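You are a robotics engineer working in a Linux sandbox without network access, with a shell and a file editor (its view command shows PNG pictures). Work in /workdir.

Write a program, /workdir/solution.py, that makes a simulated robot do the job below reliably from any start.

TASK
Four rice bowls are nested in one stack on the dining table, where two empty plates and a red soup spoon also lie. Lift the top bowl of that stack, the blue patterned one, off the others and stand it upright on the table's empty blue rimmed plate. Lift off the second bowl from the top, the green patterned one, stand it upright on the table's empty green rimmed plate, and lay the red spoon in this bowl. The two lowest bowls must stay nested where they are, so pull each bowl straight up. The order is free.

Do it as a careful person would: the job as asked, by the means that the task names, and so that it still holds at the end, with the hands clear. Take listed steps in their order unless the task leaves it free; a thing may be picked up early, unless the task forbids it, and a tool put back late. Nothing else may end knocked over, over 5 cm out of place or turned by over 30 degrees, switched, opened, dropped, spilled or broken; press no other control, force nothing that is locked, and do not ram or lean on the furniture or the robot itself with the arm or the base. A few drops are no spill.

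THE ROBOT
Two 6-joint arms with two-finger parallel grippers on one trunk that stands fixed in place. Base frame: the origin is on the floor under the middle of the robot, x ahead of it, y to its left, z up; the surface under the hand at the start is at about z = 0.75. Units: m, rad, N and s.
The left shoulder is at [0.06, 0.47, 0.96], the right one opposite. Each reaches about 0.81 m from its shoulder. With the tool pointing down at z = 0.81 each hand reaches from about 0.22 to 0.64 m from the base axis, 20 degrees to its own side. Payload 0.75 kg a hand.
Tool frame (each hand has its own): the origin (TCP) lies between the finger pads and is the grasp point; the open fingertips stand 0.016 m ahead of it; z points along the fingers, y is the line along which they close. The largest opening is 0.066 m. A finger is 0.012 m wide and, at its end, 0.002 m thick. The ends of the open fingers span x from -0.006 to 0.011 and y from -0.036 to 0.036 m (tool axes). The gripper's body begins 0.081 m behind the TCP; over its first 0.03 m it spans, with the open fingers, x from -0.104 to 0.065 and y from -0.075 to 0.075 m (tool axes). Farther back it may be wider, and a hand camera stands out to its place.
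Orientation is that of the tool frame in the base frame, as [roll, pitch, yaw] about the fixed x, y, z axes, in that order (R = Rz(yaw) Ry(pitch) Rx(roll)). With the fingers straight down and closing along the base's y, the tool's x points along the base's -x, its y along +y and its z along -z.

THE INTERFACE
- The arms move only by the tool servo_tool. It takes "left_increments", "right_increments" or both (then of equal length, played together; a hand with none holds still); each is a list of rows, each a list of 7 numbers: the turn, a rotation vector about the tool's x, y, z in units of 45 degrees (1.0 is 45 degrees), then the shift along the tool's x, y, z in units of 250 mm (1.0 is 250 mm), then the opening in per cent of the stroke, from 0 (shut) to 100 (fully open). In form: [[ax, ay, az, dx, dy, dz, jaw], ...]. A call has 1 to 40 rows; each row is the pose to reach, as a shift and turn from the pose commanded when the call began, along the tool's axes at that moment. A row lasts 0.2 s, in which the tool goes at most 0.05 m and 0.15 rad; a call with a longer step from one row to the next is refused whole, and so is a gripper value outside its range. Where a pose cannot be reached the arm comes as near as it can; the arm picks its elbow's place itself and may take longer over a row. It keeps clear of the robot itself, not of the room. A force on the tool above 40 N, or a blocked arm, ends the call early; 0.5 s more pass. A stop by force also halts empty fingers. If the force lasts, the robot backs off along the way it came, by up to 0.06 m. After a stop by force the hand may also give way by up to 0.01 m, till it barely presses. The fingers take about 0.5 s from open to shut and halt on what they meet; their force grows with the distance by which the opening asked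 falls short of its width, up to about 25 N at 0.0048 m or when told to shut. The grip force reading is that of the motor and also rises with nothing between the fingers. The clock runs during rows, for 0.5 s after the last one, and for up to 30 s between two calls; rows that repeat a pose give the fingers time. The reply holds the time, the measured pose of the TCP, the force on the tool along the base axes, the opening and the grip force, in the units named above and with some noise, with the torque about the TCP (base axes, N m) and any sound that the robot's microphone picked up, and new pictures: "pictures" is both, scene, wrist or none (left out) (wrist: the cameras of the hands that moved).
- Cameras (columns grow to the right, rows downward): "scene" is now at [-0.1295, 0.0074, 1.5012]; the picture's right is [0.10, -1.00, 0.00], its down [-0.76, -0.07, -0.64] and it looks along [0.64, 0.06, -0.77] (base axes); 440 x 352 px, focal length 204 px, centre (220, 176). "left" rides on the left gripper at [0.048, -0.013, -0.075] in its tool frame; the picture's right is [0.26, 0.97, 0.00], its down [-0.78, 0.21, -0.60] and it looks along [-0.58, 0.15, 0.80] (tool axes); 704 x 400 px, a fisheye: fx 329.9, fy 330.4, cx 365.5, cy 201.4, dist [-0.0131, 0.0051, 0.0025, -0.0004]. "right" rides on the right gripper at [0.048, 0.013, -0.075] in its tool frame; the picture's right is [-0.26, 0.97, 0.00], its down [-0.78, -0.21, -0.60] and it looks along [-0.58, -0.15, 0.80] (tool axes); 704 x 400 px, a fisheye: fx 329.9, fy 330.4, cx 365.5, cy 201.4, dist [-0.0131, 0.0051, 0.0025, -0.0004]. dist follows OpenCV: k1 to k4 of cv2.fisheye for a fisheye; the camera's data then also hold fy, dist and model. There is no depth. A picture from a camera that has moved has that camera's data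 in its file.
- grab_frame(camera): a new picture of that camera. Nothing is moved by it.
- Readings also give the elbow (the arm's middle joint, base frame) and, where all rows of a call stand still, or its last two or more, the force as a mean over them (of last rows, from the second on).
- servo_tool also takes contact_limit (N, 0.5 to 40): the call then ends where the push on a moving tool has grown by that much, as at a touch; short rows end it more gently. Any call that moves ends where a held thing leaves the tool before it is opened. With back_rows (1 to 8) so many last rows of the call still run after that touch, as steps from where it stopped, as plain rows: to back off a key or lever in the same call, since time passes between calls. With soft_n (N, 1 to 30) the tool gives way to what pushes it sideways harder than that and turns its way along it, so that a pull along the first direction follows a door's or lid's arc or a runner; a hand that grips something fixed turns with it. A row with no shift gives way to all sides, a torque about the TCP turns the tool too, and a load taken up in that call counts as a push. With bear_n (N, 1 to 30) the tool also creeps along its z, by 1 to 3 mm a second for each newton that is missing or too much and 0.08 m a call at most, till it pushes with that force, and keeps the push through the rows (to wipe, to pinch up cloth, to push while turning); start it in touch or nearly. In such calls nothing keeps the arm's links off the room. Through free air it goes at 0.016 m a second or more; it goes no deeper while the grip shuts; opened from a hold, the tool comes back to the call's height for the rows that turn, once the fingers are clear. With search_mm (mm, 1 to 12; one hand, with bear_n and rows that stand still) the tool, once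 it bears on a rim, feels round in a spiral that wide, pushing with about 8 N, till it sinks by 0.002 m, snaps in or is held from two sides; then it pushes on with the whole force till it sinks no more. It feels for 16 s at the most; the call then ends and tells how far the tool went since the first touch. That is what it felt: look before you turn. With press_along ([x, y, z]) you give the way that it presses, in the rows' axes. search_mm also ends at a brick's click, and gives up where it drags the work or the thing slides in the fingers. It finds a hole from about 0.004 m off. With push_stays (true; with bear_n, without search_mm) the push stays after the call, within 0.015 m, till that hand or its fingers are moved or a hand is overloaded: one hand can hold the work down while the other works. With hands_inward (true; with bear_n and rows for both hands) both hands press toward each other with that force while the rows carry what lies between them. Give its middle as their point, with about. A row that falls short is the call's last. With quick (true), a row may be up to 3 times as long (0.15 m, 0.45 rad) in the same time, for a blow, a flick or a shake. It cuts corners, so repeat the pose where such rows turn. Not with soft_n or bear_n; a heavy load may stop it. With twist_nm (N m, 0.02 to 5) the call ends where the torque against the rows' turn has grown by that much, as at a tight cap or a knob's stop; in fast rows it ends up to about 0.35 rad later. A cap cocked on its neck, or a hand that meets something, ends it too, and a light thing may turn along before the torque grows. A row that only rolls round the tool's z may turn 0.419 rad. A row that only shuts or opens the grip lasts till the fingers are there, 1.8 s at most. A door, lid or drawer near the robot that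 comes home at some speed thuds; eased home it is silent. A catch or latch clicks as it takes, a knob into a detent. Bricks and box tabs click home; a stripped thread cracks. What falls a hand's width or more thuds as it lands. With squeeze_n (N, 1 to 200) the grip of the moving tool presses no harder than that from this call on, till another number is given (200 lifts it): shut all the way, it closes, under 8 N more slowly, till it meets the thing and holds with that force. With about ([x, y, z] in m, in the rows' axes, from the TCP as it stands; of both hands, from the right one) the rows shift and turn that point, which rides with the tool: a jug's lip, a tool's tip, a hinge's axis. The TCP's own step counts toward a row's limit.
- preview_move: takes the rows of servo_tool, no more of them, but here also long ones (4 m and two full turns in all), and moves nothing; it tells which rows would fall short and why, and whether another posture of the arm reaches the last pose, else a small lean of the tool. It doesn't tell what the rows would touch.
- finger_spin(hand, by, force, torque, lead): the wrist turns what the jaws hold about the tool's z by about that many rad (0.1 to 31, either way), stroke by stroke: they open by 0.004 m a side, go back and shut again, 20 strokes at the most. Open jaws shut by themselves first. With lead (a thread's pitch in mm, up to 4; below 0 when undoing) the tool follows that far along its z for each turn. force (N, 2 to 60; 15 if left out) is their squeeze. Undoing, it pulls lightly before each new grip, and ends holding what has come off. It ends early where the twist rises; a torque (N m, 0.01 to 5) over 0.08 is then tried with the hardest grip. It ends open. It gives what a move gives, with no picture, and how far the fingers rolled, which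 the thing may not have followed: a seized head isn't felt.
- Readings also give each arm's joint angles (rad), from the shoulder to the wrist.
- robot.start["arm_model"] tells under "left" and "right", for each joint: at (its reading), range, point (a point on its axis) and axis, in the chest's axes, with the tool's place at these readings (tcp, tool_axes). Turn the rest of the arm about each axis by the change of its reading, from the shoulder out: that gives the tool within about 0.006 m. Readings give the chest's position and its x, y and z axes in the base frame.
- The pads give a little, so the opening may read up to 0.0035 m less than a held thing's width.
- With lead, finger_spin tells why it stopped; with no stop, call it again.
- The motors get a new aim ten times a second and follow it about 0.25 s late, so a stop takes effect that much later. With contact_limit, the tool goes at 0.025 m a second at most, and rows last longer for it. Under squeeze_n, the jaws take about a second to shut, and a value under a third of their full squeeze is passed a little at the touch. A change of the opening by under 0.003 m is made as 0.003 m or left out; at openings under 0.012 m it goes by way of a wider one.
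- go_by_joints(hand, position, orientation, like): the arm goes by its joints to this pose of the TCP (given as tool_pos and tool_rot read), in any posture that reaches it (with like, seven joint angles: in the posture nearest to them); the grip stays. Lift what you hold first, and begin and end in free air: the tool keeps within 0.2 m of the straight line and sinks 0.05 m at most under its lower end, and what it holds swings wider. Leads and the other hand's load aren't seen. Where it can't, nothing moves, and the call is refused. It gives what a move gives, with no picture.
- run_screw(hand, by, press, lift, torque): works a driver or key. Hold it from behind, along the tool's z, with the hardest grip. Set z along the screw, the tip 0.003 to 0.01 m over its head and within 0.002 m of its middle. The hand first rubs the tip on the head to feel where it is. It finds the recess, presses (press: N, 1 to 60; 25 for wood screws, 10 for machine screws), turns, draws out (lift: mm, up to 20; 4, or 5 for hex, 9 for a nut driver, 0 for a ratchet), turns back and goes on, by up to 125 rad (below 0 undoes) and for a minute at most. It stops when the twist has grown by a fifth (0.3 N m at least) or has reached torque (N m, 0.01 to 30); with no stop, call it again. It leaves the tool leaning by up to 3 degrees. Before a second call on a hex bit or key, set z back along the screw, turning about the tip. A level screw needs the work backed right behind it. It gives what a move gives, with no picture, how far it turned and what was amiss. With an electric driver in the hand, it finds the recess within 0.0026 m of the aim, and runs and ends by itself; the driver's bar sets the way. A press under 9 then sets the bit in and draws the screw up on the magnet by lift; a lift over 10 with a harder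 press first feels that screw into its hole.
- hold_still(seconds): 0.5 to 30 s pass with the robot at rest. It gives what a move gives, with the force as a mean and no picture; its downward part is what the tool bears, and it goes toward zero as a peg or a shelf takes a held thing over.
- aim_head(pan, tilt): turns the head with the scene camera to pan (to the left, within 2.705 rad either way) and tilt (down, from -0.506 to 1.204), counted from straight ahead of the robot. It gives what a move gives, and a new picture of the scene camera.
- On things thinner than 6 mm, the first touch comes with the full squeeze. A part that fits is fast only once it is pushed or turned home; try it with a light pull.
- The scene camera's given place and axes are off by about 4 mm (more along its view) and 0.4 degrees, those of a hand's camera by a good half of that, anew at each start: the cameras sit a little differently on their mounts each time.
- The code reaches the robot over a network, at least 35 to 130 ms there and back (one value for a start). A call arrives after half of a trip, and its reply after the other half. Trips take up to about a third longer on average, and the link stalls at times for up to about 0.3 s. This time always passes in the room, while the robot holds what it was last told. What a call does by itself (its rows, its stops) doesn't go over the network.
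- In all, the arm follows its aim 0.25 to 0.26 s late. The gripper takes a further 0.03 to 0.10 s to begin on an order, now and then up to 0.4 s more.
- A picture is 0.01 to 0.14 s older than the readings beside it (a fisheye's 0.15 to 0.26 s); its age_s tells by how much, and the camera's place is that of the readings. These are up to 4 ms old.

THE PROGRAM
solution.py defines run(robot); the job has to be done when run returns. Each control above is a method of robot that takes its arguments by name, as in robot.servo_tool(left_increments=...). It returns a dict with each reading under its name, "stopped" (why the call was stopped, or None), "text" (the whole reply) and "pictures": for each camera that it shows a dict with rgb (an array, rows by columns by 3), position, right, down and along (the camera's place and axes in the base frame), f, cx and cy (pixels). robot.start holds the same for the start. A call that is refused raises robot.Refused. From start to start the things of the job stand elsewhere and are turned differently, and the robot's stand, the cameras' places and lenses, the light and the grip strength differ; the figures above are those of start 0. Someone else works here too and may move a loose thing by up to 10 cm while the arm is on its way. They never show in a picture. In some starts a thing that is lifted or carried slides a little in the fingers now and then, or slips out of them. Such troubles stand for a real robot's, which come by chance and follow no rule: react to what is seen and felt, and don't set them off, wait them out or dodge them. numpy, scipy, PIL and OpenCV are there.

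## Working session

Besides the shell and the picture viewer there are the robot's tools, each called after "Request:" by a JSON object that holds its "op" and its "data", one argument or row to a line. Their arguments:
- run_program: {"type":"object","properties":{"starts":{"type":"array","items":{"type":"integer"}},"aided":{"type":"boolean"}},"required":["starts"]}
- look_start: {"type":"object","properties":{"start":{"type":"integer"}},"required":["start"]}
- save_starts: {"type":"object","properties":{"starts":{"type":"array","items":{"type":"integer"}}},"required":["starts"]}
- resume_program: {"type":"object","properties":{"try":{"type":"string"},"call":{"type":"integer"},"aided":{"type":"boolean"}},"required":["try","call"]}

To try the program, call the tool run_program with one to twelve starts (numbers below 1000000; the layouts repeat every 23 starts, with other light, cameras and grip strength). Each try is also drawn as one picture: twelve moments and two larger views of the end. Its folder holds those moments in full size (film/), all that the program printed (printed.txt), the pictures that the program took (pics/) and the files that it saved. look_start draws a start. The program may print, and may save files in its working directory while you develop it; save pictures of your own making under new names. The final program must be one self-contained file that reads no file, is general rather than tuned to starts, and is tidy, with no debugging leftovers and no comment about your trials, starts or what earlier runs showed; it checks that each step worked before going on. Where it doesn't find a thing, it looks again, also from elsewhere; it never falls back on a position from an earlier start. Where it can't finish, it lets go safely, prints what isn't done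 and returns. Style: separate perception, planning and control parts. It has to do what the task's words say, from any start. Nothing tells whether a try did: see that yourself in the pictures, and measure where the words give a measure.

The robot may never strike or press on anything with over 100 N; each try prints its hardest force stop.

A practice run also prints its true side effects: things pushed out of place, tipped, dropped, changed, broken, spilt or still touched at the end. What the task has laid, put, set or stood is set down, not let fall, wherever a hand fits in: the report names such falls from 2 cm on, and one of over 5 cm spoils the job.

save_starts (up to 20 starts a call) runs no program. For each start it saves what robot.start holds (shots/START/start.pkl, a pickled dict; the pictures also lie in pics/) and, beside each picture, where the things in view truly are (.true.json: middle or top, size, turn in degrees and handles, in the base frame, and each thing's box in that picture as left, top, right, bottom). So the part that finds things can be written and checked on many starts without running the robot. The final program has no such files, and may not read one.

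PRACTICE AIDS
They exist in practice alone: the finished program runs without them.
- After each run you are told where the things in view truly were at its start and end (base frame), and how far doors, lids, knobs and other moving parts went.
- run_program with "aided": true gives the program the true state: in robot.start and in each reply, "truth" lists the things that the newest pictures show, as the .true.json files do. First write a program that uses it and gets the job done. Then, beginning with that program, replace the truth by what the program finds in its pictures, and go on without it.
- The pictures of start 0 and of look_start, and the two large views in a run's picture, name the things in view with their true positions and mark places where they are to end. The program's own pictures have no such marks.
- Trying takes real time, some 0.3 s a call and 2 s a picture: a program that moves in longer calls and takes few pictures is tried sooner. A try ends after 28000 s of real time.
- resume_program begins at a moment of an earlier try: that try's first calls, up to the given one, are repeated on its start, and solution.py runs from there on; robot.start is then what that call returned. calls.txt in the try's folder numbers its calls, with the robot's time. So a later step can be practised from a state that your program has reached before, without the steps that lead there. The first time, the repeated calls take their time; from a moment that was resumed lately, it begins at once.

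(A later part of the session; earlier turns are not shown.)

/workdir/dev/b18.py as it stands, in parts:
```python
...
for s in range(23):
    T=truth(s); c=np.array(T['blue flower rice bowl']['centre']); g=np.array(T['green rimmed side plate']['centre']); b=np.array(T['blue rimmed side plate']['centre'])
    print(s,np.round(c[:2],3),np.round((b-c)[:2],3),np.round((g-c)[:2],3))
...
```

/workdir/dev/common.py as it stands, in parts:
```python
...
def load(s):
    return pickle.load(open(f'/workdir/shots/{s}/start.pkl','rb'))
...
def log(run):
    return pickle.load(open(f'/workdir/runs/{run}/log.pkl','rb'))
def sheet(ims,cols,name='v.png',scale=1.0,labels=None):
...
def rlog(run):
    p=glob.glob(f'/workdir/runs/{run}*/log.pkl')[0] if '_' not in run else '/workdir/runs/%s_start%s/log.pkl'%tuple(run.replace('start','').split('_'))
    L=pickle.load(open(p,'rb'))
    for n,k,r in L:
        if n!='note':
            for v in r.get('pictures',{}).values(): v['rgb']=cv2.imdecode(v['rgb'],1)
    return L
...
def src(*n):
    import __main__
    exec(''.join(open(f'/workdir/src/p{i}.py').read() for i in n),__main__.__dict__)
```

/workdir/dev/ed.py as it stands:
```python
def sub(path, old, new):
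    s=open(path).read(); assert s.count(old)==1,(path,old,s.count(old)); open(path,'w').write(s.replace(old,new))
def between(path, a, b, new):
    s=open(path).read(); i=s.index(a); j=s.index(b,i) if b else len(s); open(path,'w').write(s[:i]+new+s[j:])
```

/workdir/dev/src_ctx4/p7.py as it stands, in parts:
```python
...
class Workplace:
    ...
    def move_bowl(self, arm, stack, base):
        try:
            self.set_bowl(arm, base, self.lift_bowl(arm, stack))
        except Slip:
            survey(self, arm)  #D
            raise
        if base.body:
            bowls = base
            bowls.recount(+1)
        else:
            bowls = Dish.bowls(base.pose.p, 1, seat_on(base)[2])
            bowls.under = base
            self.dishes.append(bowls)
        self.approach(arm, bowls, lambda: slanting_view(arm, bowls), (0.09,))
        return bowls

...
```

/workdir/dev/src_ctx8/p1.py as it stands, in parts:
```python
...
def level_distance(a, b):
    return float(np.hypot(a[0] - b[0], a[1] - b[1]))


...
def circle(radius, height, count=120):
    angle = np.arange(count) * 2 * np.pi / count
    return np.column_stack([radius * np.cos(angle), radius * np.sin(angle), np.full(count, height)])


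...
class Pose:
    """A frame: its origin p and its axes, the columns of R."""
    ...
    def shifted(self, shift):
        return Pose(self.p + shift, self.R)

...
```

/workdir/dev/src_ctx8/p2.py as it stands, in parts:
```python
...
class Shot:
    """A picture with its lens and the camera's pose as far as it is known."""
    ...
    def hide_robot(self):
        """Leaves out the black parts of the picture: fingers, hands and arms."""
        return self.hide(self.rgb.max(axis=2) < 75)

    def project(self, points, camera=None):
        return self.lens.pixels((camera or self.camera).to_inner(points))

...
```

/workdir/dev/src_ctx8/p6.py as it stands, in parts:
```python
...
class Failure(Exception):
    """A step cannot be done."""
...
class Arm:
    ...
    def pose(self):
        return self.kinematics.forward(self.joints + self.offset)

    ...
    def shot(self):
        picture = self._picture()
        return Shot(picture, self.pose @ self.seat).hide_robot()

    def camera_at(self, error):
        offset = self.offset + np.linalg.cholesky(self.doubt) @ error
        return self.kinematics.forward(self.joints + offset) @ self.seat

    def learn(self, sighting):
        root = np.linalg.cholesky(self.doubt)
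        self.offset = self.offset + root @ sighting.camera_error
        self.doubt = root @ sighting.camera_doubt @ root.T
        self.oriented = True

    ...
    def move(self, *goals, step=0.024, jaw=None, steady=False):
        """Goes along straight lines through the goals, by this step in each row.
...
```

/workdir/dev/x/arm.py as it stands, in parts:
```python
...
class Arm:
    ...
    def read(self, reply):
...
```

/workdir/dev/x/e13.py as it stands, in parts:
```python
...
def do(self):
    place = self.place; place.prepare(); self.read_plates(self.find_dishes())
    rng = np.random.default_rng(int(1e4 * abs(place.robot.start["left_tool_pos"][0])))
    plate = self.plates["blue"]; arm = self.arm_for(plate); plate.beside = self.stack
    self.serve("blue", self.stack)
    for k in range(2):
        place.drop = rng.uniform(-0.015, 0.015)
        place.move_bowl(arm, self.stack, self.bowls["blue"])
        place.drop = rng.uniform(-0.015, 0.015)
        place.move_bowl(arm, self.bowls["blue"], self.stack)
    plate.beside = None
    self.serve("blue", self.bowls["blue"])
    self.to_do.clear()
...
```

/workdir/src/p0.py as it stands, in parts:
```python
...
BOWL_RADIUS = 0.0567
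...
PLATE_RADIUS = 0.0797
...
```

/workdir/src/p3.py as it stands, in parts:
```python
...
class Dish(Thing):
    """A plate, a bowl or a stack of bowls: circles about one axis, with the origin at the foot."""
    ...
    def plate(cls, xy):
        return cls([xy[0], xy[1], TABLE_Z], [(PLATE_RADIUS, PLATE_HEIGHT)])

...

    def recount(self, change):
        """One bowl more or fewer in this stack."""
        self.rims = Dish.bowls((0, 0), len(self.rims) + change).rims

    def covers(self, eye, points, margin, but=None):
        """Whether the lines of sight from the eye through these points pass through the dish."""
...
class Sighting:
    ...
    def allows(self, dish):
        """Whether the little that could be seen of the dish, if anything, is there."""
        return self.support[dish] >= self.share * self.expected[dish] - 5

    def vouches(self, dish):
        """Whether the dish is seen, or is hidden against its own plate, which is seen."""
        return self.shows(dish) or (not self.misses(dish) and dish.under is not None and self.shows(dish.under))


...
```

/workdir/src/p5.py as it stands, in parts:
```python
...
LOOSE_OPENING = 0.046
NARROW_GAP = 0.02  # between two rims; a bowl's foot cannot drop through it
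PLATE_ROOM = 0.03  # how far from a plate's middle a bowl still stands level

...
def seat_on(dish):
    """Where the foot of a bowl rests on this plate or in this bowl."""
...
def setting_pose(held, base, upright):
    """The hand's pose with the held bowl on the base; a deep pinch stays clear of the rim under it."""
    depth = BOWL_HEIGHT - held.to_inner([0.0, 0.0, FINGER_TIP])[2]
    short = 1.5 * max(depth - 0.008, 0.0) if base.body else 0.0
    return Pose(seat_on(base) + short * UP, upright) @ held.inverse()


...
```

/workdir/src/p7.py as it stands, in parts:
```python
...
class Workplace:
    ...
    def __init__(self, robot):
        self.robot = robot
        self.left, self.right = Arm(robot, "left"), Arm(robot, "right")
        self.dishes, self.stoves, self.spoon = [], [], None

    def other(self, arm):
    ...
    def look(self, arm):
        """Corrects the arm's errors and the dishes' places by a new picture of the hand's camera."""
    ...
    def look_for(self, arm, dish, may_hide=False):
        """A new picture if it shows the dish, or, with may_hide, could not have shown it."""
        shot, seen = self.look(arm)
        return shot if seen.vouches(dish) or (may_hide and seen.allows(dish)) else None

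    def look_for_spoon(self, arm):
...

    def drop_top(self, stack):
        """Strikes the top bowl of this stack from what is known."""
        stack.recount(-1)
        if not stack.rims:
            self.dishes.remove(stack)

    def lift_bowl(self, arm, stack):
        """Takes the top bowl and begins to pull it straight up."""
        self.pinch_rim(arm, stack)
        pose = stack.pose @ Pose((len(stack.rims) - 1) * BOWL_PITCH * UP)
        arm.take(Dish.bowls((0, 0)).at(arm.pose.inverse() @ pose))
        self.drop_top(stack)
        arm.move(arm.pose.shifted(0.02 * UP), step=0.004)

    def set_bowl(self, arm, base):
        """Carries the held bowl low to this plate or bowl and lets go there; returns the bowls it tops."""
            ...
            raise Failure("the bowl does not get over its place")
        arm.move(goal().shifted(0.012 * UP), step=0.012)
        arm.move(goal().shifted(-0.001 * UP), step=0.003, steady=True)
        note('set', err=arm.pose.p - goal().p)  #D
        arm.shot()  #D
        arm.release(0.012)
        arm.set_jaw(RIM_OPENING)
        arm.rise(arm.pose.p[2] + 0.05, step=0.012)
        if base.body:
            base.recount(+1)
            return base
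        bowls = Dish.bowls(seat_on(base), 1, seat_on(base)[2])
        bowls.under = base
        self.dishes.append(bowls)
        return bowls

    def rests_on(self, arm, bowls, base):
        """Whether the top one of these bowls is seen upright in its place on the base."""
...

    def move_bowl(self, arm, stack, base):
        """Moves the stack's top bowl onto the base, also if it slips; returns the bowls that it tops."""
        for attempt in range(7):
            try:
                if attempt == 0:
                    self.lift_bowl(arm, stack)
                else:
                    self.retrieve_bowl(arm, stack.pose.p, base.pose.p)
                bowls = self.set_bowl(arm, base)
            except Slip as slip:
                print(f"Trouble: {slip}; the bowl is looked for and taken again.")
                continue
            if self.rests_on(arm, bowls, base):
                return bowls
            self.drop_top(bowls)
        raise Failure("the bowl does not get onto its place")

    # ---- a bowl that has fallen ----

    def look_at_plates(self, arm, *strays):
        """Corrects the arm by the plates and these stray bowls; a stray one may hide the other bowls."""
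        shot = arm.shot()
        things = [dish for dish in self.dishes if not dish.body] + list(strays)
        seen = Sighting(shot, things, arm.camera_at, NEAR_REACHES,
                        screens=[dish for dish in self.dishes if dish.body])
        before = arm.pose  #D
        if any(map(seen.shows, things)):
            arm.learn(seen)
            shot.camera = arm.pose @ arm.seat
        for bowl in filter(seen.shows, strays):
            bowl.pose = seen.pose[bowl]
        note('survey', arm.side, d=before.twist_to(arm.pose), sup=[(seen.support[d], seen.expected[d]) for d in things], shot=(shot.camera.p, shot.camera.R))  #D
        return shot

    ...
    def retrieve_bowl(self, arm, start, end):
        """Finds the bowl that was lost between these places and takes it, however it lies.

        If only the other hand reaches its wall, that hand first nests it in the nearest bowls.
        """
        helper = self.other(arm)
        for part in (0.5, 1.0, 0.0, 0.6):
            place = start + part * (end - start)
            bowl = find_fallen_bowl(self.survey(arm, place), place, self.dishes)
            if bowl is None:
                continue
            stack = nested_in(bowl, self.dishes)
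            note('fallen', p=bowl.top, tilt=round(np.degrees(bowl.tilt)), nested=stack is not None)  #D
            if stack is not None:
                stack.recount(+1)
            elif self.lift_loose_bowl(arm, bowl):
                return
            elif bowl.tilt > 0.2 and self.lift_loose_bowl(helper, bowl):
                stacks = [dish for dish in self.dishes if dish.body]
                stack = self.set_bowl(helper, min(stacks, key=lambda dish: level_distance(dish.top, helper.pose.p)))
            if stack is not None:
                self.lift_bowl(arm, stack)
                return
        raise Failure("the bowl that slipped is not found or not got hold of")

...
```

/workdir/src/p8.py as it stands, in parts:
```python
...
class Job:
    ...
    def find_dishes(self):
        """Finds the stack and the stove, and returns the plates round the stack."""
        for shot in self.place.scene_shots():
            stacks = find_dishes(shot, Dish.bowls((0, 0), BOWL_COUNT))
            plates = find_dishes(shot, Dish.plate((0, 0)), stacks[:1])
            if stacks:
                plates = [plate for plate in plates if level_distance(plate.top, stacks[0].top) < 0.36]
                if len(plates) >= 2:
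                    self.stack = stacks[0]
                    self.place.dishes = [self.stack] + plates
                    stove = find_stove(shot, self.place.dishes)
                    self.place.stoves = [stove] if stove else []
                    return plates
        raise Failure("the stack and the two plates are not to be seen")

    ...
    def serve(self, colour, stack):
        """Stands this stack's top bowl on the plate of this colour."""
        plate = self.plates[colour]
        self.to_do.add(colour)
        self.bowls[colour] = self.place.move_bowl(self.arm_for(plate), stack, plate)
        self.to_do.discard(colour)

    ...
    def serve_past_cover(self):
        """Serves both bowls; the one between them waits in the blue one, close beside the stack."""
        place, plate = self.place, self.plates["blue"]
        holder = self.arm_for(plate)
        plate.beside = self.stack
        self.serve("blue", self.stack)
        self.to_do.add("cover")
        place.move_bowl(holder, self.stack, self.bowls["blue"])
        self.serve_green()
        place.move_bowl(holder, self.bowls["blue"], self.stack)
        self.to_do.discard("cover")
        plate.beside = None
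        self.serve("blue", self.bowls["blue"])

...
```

```bash
cd /workdir/dev && cat r10.py common.py | head -70; cat > t9.py <<'E'
from common import *
import sys
np.set_printoptions(precision=3,suppress=True)
for d in sorted(glob.glob(f'/workdir/runs/{sys.argv[1]}_*/log.pkl')):
    print(d.split('/')[-2]); L=pickle.load(open(d,'rb')); T={}
    want=False
    for i,(n,k,r) in enumerate(L):
        if n!='note' and isinstance(r,dict) and r.get('truth'):
            tr=r['truth']; tr=tr['things'] if isinstance(tr,dict) else tr
            for t in tr:
                if 'rice bowl' in t['name']: T[t['name'].split()[0]]=np.array(t['centre'])
        if n=='note' and k[0] in('drop','fallen','loose shut','rests'):
            s={a:(np.round(b,3) if isinstance(b,np.ndarray) else b) for a,b in r.items() if a not in('at','err','sup')}
            print(' ',i,k[0],s,'|',*[f'{c[:2]}{T[c]}' for c in('red','blue','green') if c in T])
E
python3 t9.py 040
```

```text
from common import *
import sys
np.set_printoptions(precision=3)
def track(run,names,tol=0.003):
    L=rlog(run); last={}; lastnote=None
    for i,(n,k,r) in enumerate(L):
        if n=='note':
            if k[0] not in('look','survey','rims'): lastnote=(i,k[0])
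            continue
        for t in (r.get('truth') or []):
            if any(t['name'].startswith(x) for x in names):
                cur=(np.array(t['centre']),t['yaw'],t['tilt']); l=last.get(t['name'])
                if l is None or np.linalg.norm(cur[0]-l[0])>tol or abs(cur[2]-l[2])>3:
                    print(run,i,t['name'][:12],*cur,'after',lastnote); last[t['name']]=cur
if __name__=='__main__': track(sys.argv[1],sys.argv[2].split(','))
import pickle, json, numpy as np, cv2
def load(s):
    return pickle.load(open(f'/workdir/shots/{s}/start.pkl','rb'))
def truth(s):
    T={}
    for c in ['scene','left','right']:
        for t in json.load(open(f'/workdir/shots/{s}/pics/000_{c}.true.json'))['things']:
            T.setdefault(t['name'],t)
    return T
def log(run):
    return pickle.load(open(f'/workdir/runs/{run}/log.pkl','rb'))
def sheet(ims,cols,name='v.png',scale=1.0,labels=None):
    ims=[np.ascontiguousarray(i) for i in ims]
    if scale!=1: ims=[cv2.resize(i,None,fx=scale,fy=scale,interpolation=cv2.INTER_AREA if scale<1 else cv2.INTER_CUBIC) for i in ims]
    H=max(i.shape[0] for i in ims); W=max(i.shape[1] for i in ims)
    ims=[cv2.copyMakeBorder(i,0,H-i.shape[0],0,W-i.shape[1],0) for i in ims]
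    if labels:
        for i,l in zip(ims,labels): cv2.putText(i,str(l),(4,14),0,0.5,(0,0,0),3); cv2.putText(i,str(l),(4,14),0,0.5,(255,255,0),1)
    while len(ims)%cols: ims.append(np.zeros_like(ims[0]))
    M=np.vstack([np.hstack(ims[i:i+cols]) for i in range(0,len(ims),cols)])
    cv2.imwrite('/workdir/dev/'+name,M[...,::-1])
import glob
def rlog(run):
    p=glob.glob(f'/workdir/runs/{run}*/log.pkl')[0] if '_' not in run else '/workdir/runs/%s_start%s/log.pkl'%tuple(run.replace('start','').split('_'))
    L=pickle.load(open(p,'rb'))
    for n,k,r in L:
        if n!='note':
            for v in r.get('pictures',{}).values(): v['rgb']=cv2.imdecode(v['rgb'],1)
    return L
np.set_printoptions(precision=1,suppress=True,linewidth=180)
def src(*n):
    import __main__
    exec(''.join(open(f'/workdir/src/p{i}.py').read() for i in n),__main__.__dict__)
040_start0
  47 rests {} | re[0.418 0.008 0.8  ] bl[ 0.413 -0.128  0.784] gr[0.418 0.008 0.789]
  67 drop {'off': 67, 'total': 135} | re[ 0.412 -0.057  0.845] bl[ 0.413 -0.128  0.784] gr[0.418 0.006 0.789]
  92 fallen {'p': array([ 0.406, -0.057,  0.874]), 'tilt': 11, 'nested': False} | re[ 0.412 -0.057  0.845] bl[ 0.413 -0.128  0.784] gr[0.418 0.006 0.789]
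  103 loose shut {'arm': 'right', 'opening': 0.0036, 'off': 0} | re[ 0.403 -0.063  0.843] bl[ 0.413 -0.127  0.786] gr[0.418 0.006 0.789]
  120 rests {} | re[ 0.412 -0.132  0.794] bl[ 0.412 -0.132  0.784] gr[0.418 0.006 0.789]
  140 drop {'off': 76, 'total': 141} | re[ 0.397 -0.096  0.807] bl[ 0.411 -0.127  0.792] gr[0.418 0.006 0.789]
  165 fallen {'p': array([ 0.393, -0.095,  0.834]), 'tilt': 11, 'nested': False} | re[ 0.395 -0.098  0.806] bl[ 0.411 -0.129  0.792] gr[0.418 0.006 0.789]
  176 loose shut {'arm': 'right', 'opening': 0.0029, 'off': 0} | re[ 0.395 -0.097  0.806] bl[ 0.411 -0.129  0.792] gr[0.418 0.006 0.789]
  193 rests {} | re[0.418 0.006 0.8  ] bl[ 0.42  -0.152  0.784] gr[0.418 0.006 0.789]
  213 drop {'off': 90, 'total': 158} | re[ 0.283 -0.078  0.748] bl[ 0.423 -0.16   0.784] gr[0.418 0.003 0.789]
040_start1
  47 rests {} | re[0.47  0.059 0.8  ] bl[ 0.465 -0.077  0.784] gr[0.47  0.059 0.789]
  67 drop {'off': 68, 'total': 132} | re[ 0.459 -0.009  0.845] bl[ 0.465 -0.077  0.784] gr[0.467 0.054 0.789]
  92 fallen {'p': array([ 0.458, -0.01 ,  0.873]), 'tilt': 11, 'nested': False} | re[ 0.459 -0.009  0.845] bl[ 0.465 -0.077  0.784] gr[0.467 0.054 0.789]
  103 loose shut {'arm': 'right', 'opening': 0.0028, 'off': 0} | re[ 0.457 -0.008  0.844] bl[ 0.465 -0.077  0.784] gr[0.467 0.054 0.789]
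  120 rests {} | re[ 0.465 -0.077  0.794] bl[ 0.465 -0.077  0.784] gr[0.467 0.054 0.789]
  140 drop {'off': 81, 'total': 134} | re[ 0.46  -0.073  0.816] bl[ 0.466 -0.088  0.784] gr[0.467 0.054 0.789]
  166 fallen {'p': array([ 0.471, -0.087,  0.832]), 'tilt': 47, 'nested': False} | re[ 0.46  -0.073  0.816] bl[ 0.466 -0.088  0.784] gr[0.467 0.054 0.789]
  177 loose shut {'arm': 'right', 'opening': 0.0024, 'off': 0} | re[ 0.46  -0.073  0.817] bl[ 0.466 -0.088  0.784] gr[0.467 0.054 0.789]
  194 rests {} | re[0.467 0.054 0.8  ] bl[ 0.465 -0.088  0.784] gr[0.467 0.054 0.789]
  214 drop {'off': 61, 'total': 137} | re[ 0.432 -0.02   0.836] bl[ 0.465 -0.09   0.784] gr[0.465 0.05  0.789]
  239 fallen {'p': array([ 0.43 , -0.025,  0.862]), 'tilt': 28, 'nested': False} | re[ 0.432 -0.02   0.836] bl[ 0.465 -0.09   0.784] gr[0.465 0.05  0.789]
  250 loose shut {'arm': 'right', 'opening': 0.0049, 'off': 0} | re[ 0.432 -0.02   0.833] bl[ 0.471 -0.1    0.784] gr[0.467 0.053 0.789]
  267 rests {} | re[ 0.463 -0.096  0.794] bl[ 0.463 -0.096  0.784] gr[0.467 0.053 0.789]
  287 drop {'off': 64, 'total': 150} | re[ 0.478 -0.045  0.806] bl[ 0.469 -0.086  0.792] gr[0.467 0.056 0.789]
  313 fallen {'p': array([ 0.487, -0.042,  0.831]), 'tilt': 16, 'nested': False} | re[ 0.478 -0.045  0.806] bl[ 0.469 -0.086  0.792] gr[0.467 0.056 0.789]
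  324 loose shut {'arm': 'right', 'opening': 0.0042, 'off': 0} | re[ 0.478 -0.045  0.806] bl[ 0.469 -0.086  0.792] gr[0.467 0.056 0.789]
  341 rests {} | re[0.468 0.056 0.8  ] bl[ 0.466 -0.087  0.792] gr[0.468 0.056 0.789]
040_start2
  47 rests {} | re[0.419 0.008 0.8  ] bl[ 0.414 -0.127  0.784] gr[0.419 0.008 0.789]
  68 drop {'off': 80, 'total': 132} | re[ 0.414 -0.14   0.794] bl[ 0.414 -0.14   0.784] gr[0.418 0.005 0.789]
  93 fallen {'p': array([ 0.415, -0.139,  0.825]), 'tilt': 1, 'nested': True} | re[ 0.414 -0.14   0.794] bl[ 0.414 -0.14   0.784] gr[0.418 0.005 0.789]
  127 rests {} | re[ 0.409 -0.14   0.794] bl[ 0.409 -0.14   0.784] gr[0.418 0.005 0.789]
  147 drop {'off': 87, 'total': 146} | re[ 0.41  -0.076  0.84 ] bl[ 0.408 -0.139  0.787] gr[0.418 0.005 0.789]
  172 fallen {'p': array([ 0.411, -0.076,  0.869]), 'tilt': 13, 'nested': False} | re[ 0.41  -0.076  0.84 ] bl[ 0.408 -0.139  0.787] gr[0.418 0.005 0.789]
  183 loose shut {'arm': 'right', 'opening': 0.0, 'off': 0} | re[ 0.399 -0.12   0.797] bl[ 0.41  -0.161  0.791] gr[0.418 0.005 0.789]
  210 fallen {'p': array([ 0.406, -0.125,  0.826]), 'tilt': 21, 'nested': False} | re[ 0.399 -0.12   0.797] bl[ 0.41  -0.161  0.791] gr[0.418 0.005 0.789]
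  221 loose shut {'arm': 'right', 'opening': 0.0027, 'off': 0} | re[ 0.385 -0.119  0.793] bl[ 0.377 -0.182  0.797] gr[0.418 0.005 0.789]
  238 rests {} | re[0.418 0.006 0.81 ] bl[ 0.381 -0.184  0.794] gr[0.418 0.005 0.789]
  277 drop {'off': 76, 'total': 152} | re[ 0.397 -0.098  0.802] bl[ 0.383 -0.186  0.794] gr[0.401 0.015 0.79 ]
040_start3
  47 rests {} | re[0.369 0.008 0.8  ] bl[ 0.366 -0.128  0.784] gr[0.369 0.008 0.789]
  67 drop {'off': 79, 'total': 134} | re[ 0.367 -0.139  0.794] bl[ 0.367 -0.139  0.784] gr[0.368 0.006 0.789]
  92 fallen {'p': array([ 0.368, -0.14 ,  0.824]), 'tilt': 1, 'nested': True} | re[ 0.367 -0.139  0.794] bl[ 0.367 -0.139  0.784] gr[0.368 0.006 0.789]
  125 rests {} | re[ 0.365 -0.142  0.794] bl[ 0.365 -0.142  0.784] gr[0.368 0.006 0.789]
  145 drop {'off': 84, 'total': 148} | re[ 0.356 -0.079  0.838] bl[ 0.364 -0.145  0.784] gr[0.368 0.006 0.789]
  171 fallen {'p': array([ 0.365, -0.145,  0.823]), 'tilt': 20, 'nested': False} | re[ 0.356 -0.079  0.838] bl[ 0.364 -0.145  0.784] gr[0.368 0.006 0.789]
  182 loose shut {'arm': 'right', 'opening': 0.0046, 'off': 0} | re[ 0.363 -0.065  0.819] bl[ 0.365 -0.156  0.784] gr[0.392 0.05  0.789]
  226 rests {} | re[0.314 0.028 0.786] bl[ 0.365 -0.156  0.784] gr[0.402 0.053 0.789]
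  246 drop {'off': 107, 'total': 214} | re[0.31  0.033 0.786] bl[ 0.36  -0.176  0.784] gr[ 0.381 -0.043  0.779]
  271 fallen {'p': array([ 0.382, -0.045,  0.808]), 'tilt': 1, 'nested': False} | re[0.31  0.033 0.786] bl[ 0.36  -0.176  0.784] gr[ 0.381 -0.043  0.779]
  282 loose shut {'arm': 'right', 'opening': 0.0041, 'off': 0} | re[0.305 0.034 0.786] bl[ 0.36  -0.176  0.784] gr[ 0.374 -0.04   0.781]
  299 rests {} | re[0.305 0.034 0.786] bl[ 0.356 -0.17   0.784] gr[ 0.356 -0.17   0.794]
  319 drop {'off': 107, 'total': 226} | re[0.305 0.034 0.786] bl[ 0.359 -0.183  0.784] gr[ 0.431 -0.056  0.787]
  344 fallen {'p': array([ 0.41 , -0.045,  0.813]), 'tilt': 26, 'nested': False} | re[0.305 0.034 0.786] bl[ 0.359 -0.183  0.784] gr[ 0.406 -0.06   0.786]
  355 loose shut {'arm': 'right', 'opening': 0.0026, 'off': 0} | re[0.305 0.034 0.786] bl[ 0.358 -0.185  0.784] gr[ 0.406 -0.063  0.786]
  389 rests {} | re[0.305 0.034 0.786] bl[ 0.358 -0.185  0.784] gr[0.404 0.063 0.789]
  422 rests {} | re[0.305 0.034 0.786] bl[ 0.361 -0.163  0.784] gr[0.404 0.063 0.789]
```

```bash
cd /workdir/dev && python3 - <<'E'
from common import *
np.set_printoptions(precision=3,suppress=True)
L=rlog('040_3')
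for i in range(160,183):
    n,k,r=L[i]
    if n=='note' and k[0]=='rims':
        for s,p,R in sorted(r['rims'],key=lambda x:-x[0])[:6]: print(round(s,2),p,round(np.degrees(np.arccos(R[2,2]))))
ims=[(i,list(r['pictures'].values())[0]['rgb']) for i,(n,k,r) in enumerate(L) if n=='grab_frame' and 145<i<171]
L=rlog('040_2')
for i in range(170,185):
    n,k,r=L[i]
    if n=='note': print(i,k[0],{a:b for a,b in r.items() if a in('d','sup','err','opening','p')})
    else: print(i,n,r.get('right_tool_pos'),r.get('right_opening'),r.get('right_wrist_force'),[(t['centre'],t['tilt']) for t in r.get('truth',[]) if t['name'].startswith('red bl')])
ims+=[(i,list(r['pictures'].values())[0]['rgb']) for i,(n,k,r) in enumerate(L) if n=='grab_frame' and 172<i<183]
sheet([m for i,m in ims],3,scale=0.62,labels=[i for i,m in ims])
E
```

```text
0.25 [0.37  0.001 0.812] 19
0.24 [ 0.365 -0.145  0.823] 20
0.24 [ 0.358 -0.07   0.854] 20
0.24 [ 0.366 -0.145  0.806] 14
0.23 [ 0.356 -0.068  0.859] 8
0.23 [ 0.365 -0.087  0.827] 52
170 survey {'d': array([0.   , 0.   , 0.001, 0.005, 0.004, 0.004]), 'sup': [(41, 41), (99, 152)]}
171 rims {}
172 fallen {'p': array([ 0.411, -0.076,  0.869])}
173 servo_tool [0.3701, -0.0404, 0.9444] 0.0461 [-11.9, -20.9, -5.8] [([0.41, -0.076, 0.84], 13)]
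174 grab_frame None None None [([0.41, -0.076, 0.84], 13)]
175 survey {'d': array([ 0.002, -0.002, -0.004, -0.005,  0.011,  0.003]), 'sup': [(14, 20), (41, 67), (52, 52)]}
176 servo_tool [0.3687, -0.0414, 0.9136] 0.0461 [3.6, 5.3, 6.6] [([0.41, -0.076, 0.84], 13)]
177 grab_frame None None None [([0.41, -0.076, 0.84], 13)]
178 survey {'d': array([-0.   ,  0.   ,  0.001, -0.004, -0.002,  0.004]), 'sup': [(20, 22), (39, 53), (45, 47)]}
179 servo_tool [0.375, -0.0366, 0.8806] 0.0461 [-1.4, -0.4, 4.4] [([0.41, -0.076, 0.84], 13)]
180 servo_tool [0.3746, -0.0374, 0.8772] 0.0301 [1.0, 4.2, 3.9] [([0.41, -0.076, 0.84], 13)]
181 servo_tool [0.3753, -0.0379, 0.8769] 0.0121 [0.1, 0.4, 2.4] [([0.399, -0.12, 0.797], 19)]
182 servo_tool [0.3751, -0.0379, 0.8766] 0.0 [-0.1, 1.9, 2.7] [([0.399, -0.12, 0.797], 19)]
183 loose shut {'err': array([0.   , 0.002, 0.003]), 'opening': 0.0}
184 servo_tool [0.3751, -0.038, 0.8761] 0.0459 [0.2, 1.3, 3.2] [([0.399, -0.12, 0.797], 19)]
```

View /workdir/dev/v.png

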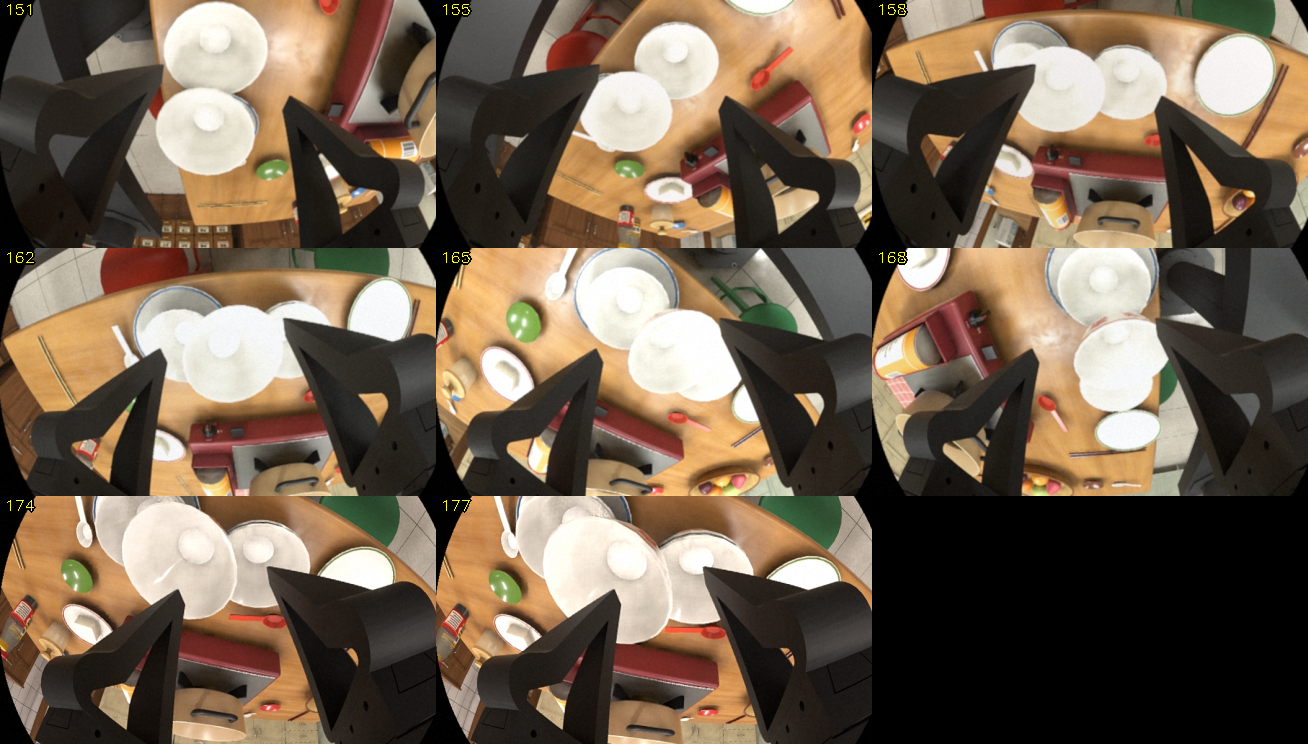

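```bash
cd /workdir/dev && cat > t10.py <<'E'
from common import *
import sys
src(0,1,2,3)
def note(*a,**k): pass
np.set_printoptions(precision=3,suppress=True)
def cases(run):
    L=rlog(run); shots=[]; T={}
    for i,(n,k,r) in enumerate(L):
        if n=='grab_frame': pic=list(r['pictures'].values())[0]
        if n!='note':
            for t in r.get('truth') or []: T[t['name']]=t
        if n=='note' and k[0]=='survey': shots.append((Shot(pic,Pose(*r['shot'])).hide_robot(),r))
        if n=='note' and k[0] in('loose shut','shut','drop'): shots=[]
        if n=='note' and k[0]=='rims':
            yield i,shots[-6:],r,dict(T); shots=[]
if __name__=='__main__':
  for i,shots,r,T in cases(sys.argv[1]):
    if i!=int(sys.argv[2]): continue
    print({k[:8]:(v['centre'],v['tilt']) for k,v in T.items() if 'bowl' in k or 'side plate' in k})
    ims=[]
    for s,nt in shots:
        print(nt['sup'],nt['d'])
        im=s.rgb.copy()
        for nm,rad,dz,col in(('green rimmed side plate',PLATE_RADIUS,.0095,(0,255,0)),('blue rimmed side plate',PLATE_RADIUS,.0095,(0,0,255)),('green flower rice bowl',BOWL_RADIUS,.028,(0,255,255)),('blue flower rice bowl',BOWL_RADIUS,.028,(255,0,255)),('red blessing rice bowl',BOWL_RADIUS,.028,(255,0,0))):
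            for p in s.project(circle(rad,dz,40)+T[nm]['centre']): cv2.circle(im,tuple(int(v) for v in np.round(p)),1,col,-1)
        ims.append(im[:300,100:620])
    sheet(ims,3)
E
OMP_NUM_THREADS=1 python3 t10.py 040_3 170; cat > t11.py <<'E'
from common import *
np.set_printoptions(precision=0,suppress=True)
rows={}
for d in sorted(glob.glob('/workdir/runs/0[34]*/log.pkl')):
    L=pickle.load(open(d,'rb')); T={}; before=None; k0=0; bad=False
    for n,k,r in L:
        if n!='note':
            if r.get('stopped'): bad=True
            for t in r.get('truth') or []: T[t['name'].replace(' rimmed side plate','P').split()[0]]=np.array(t['centre'])
        elif k[0]=='carry': before=dict(T)
        elif k[0]=='rests' and before and T and not bad:
            try:
                v=[T['blue']-T['blueP'],T['blue']-before['blue'],T['green']-T['greenP'],T['brown']-before['brown']][k0]
                rows.setdefault(k0,[]).append(v[:2]*1e3)
            except (KeyError,IndexError): pass
            k0+=1; before=None
for k,v in rows.items(): print(k,len(v),'median',np.median(v,axis=0),'10%',np.percentile(v,10,axis=0),'90%',np.percentile(v,90,axis=0))
E
python3 t11.py
```

```text
{'blue flo': ([0.364, -0.145, 0.784], 0), 'blue rim': ([0.365, -0.155, 0.761], 0), 'green fl': ([0.368, 0.006, 0.789], 0), 'green ri': ([0.355, 0.196, 0.761], 0), 'red bles': ([0.356, -0.079, 0.838], 17), 'brown bl': ([0.368, 0.006, 0.779], 0)}
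[(57, 87), (0, 0)] [ 0.005 -0.01  -0.028 -0.005  0.023  0.032]
[(35, 64), (43, 44)] [-0.008  0.001  0.012  0.023 -0.02  -0.069]
[(78, 114), (161, 178)] [ 0.007  0.011  0.012 -0.014  0.006  0.036]
[(84, 113), (80, 103)] [-0.001  0.003 -0.006 -0.001  0.015 -0.003]
[(91, 95), (57, 63)] [-0.002  0.001  0.003  0.002  0.001 -0.001]
[(44, 44), (81, 167)] [-0.001  0.     0.001 -0.003 -0.002  0.003]
0 38 median [0. 0.] 10% [-2. -2.] 90% [ 4. 13.]
1 36 median [ 0. -2.] 10% [-2. -4.] 90% [ 4. 84.]
2 29 median [ 135. -470.] 10% [ 135. -488.] 90% [ 148. -469.]
3 26 median [0. 0.] 10% [ -67. -252.] 90% [136. 503.]
```

View /workdir/dev/v.png

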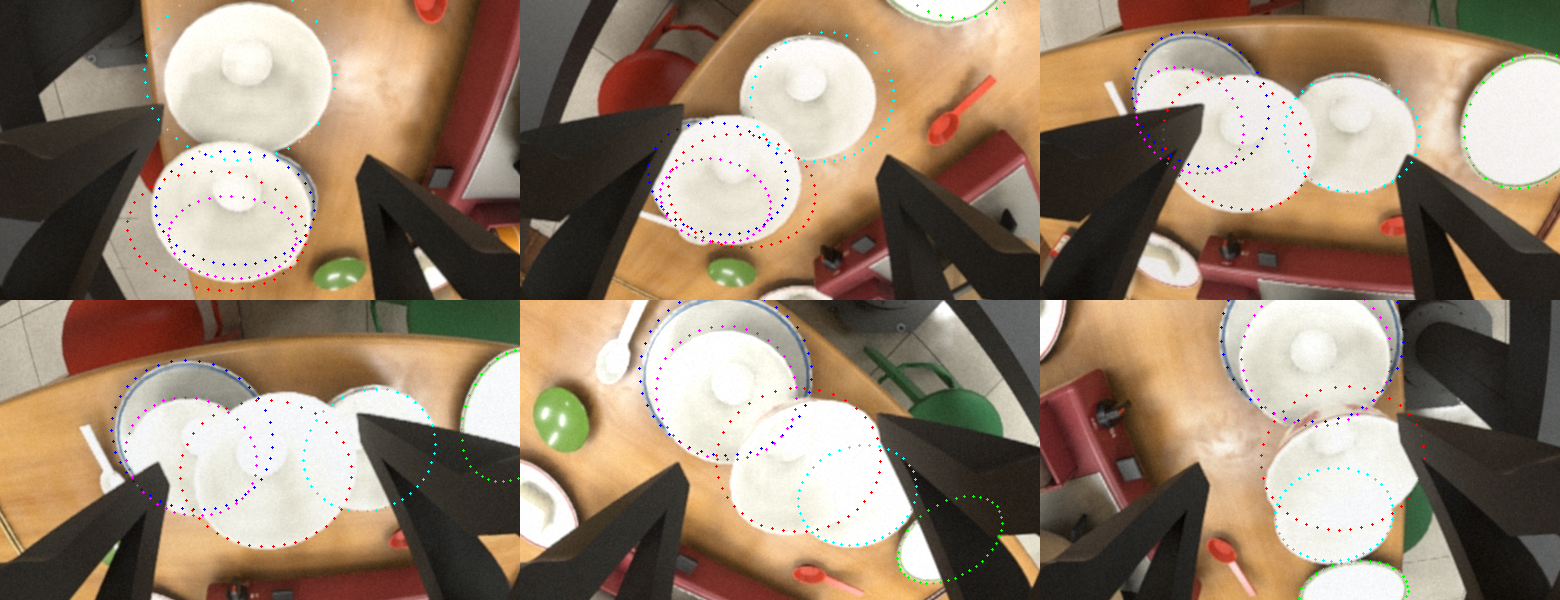

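```bash
cd /workdir/dev && python3 - <<'E'
from common import *
D=[]
for d in sorted(glob.glob('/workdir/runs/0[34]*/log.pkl')):
    L=pickle.load(open(d,'rb'))
    for i,(n,k,r) in enumerate(L):
        if n=='note' and k[0]=='survey' and 'd' in r: D.append((np.linalg.norm(r['d'][:3])*1e3,d.split('/')[-2].replace('start',''),i,k[1][0],r['sup']))
v=np.array([x[0] for x in D]); print(len(v),np.percentile(v,[50,75,90,95,98]))
for x in D:
    if x[0]>11: print('%.0f'%x[0],*x[1:])
E
```

```text
591 [2.3 3.7 5.6 6.9 9.5]
19 040_2 315 l [(53, 106), (94, 120)]
19 040_2 333 l [(85, 99), (48, 48)]
30 040_3 152 l [(57, 87), (0, 0)]
14 040_3 156 l [(35, 64), (43, 44)]
18 040_3 159 l [(78, 114), (161, 178)]
```

```bash
cd /workdir && python3 - <<'E'
exec(open('dev/ed.py').read())
sub('src/p5.py','''NARROW_GAP = 0.02  # between two rims; a bowl's foot cannot drop through it
PLATE_ROOM = 0.03  #''','''NARROW_GAP = 0.014  # between two rims; a bowl's foot cannot drop through it
PLATE_ROOM = 0.038  #''')
sub('src/p5.py','''if base.body else 0.0
    return Pose(seat_on''','''if base.body and base.rims else 0.0
    return Pose(seat_on''')
sub('src/p7.py','''        self.dishes, self.stoves, self.spoon = [], [], None
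''','''        self.dishes, self.stoves, self.stack, self.spoon = [], [], None, None
''')
sub('src/p8.py','self.stack = stacks[0]','self.stack = self.place.stack = stacks[0]')
sub('src/p7.py','''        shot, seen = self.look(arm)
        return shot if seen.vouches(dish) or (may_hide and seen.allows(dish)) else None
''','''        shot, seen = self.look(arm)
        return shot if not dish.rims or seen.vouches(dish) or (may_hide and seen.allows(dish)) else None
''')
sub('src/p7.py','''    def drop_top(self, stack):
        """Strikes the top bowl of this stack from what is known."""
        stack.recount(-1)
        if not stack.rims:
            self.dishes.remove(stack)
''','''    def recount(self, stack, change):
        """Notes one bowl more or fewer in this stack; without any, it is only a place."""
        if not stack.rims:
            self.dishes.append(stack)
        stack.rims = Dish.bowls((0, 0), len(stack.rims) + change).rims
        if not stack.rims:
            self.dishes.remove(stack)
''')
sub('src/p3.py','''    def recount(self, change):
        """One bowl more or fewer in this stack."""
        self.rims = Dish.bowls((0, 0), len(self.rims) + change).rims

''','')
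sub('src/p7.py','''        self.drop_top(stack)
        arm.move(arm.pose.shifted(0.02''','''        self.recount(stack, -1)
        arm.move(arm.pose.shifted(0.02''')
sub('src/p7.py','''        if base.body:
            base.recount(+1)
            return base
        bowls = Dish.bowls(seat_on(base), 1, seat_on(base)[2])
        bowls.under = base
        self.dishes.append(bowls)
        return bowls
''','''        bowls = base
        if not base.body:
            bowls = Dish.bowls(seat_on(base), 0, seat_on(base)[2])
            bowls.under = base
        self.recount(bowls, +1)
        return bowls
''')
between('src/p7.py','    def move_bowl(self','    # ---- a bowl that has fallen','''    def move_bowl(self, arm, stack, base, lost=False):
        """Moves the stack's top bowl onto the base, also if it slips; returns the bowls that it tops."""
        for _ in range(7):
            try:
                if lost:
                    self.retrieve_bowl(arm, stack.pose.p, base.pose.p)
                else:
                    self.lift_bowl(arm, stack)
                bowls = self.set_bowl(arm, base)
                if self.rests_on(arm, bowls, base):
                    break
                self.recount(bowls, -1)
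            except Slip as slip:
                print(f"Trouble: {slip}; the bowl is looked for and taken again.")
            lost = True
        else:
            raise Failure("the bowl does not get onto its place")
        if lost and stack is not bowls and len(stack.rims) == 1 and not self.rests_on(arm, stack, stack):
            print("Trouble: the bowl that was left behind is not seen upright; it is stood in its place again.")
            self.recount(stack, -1)
            self.move_bowl(arm, stack, stack, lost=True)
        return bowls

''')
sub('src/p7.py','''        if any(map(seen.shows, things)):
            arm.learn(seen)
            shot.camera = arm.pose @ arm.seat
        for bowl in filter(seen.shows, strays):
            bowl.pose = seen.pose[bowl]
''','''        change = np.linalg.norm(arm.camera_at(seen.camera_error).p - shot.camera.p)
        if any(map(seen.shows, things)) and change < 0.012:  # a larger one mistakes a bowl for a plate
            arm.learn(seen)
            shot.camera = arm.pose @ arm.seat
            for bowl in filter(seen.shows, strays):
                bowl.pose = seen.pose[bowl]
''')
sub('src/p7.py','that hand first nests it in the nearest bowls.','that hand first puts it on the stack.')
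sub('src/p7.py','''                stack.recount(+1)
''','''                self.recount(stack, +1)
''')
sub('src/p7.py','''                stacks = [dish for dish in self.dishes if dish.body]
                stack = self.set_bowl(helper, min(stacks, key=lambda dish: level_distance(dish.top, helper.pose.p)))
''','''                stack = self.set_bowl(helper, self.stack)
''')
E
grep -n "drop_top\|recount" src/*.py
python3 - <<'E'
s=open('/workdir/dev/x/e13.py').read()
i=s.index('    for k in range(2):'); j=s.index('    plate.beside = None')
s=s[:i]+'''    place.drop = rng.uniform(-0.015, 0.015)
    place.move_bowl(arm, self.stack, self.bowls["blue"])
    self.serve("green", self.stack)
    place.drop = rng.uniform(-0.015, 0.015)
    place.move_bowl(arm, self.bowls["blue"], self.stack)
'''+s[j:]
open('/workdir/dev/x/e14.py','w').write(s)
E
dev/mk.sh dev/x/e14.py
```

```text
src/p7.py:175:    def recount(self, stack, change):
src/p7.py:188:        self.recount(stack, -1)
src/p7.py:220:        self.recount(bowls, +1)
src/p7.py:246:                self.recount(bowls, -1)
src/p7.py:254:            self.recount(stack, -1)
src/p7.py:303:                self.recount(stack, +1)
2034 solution.py
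```

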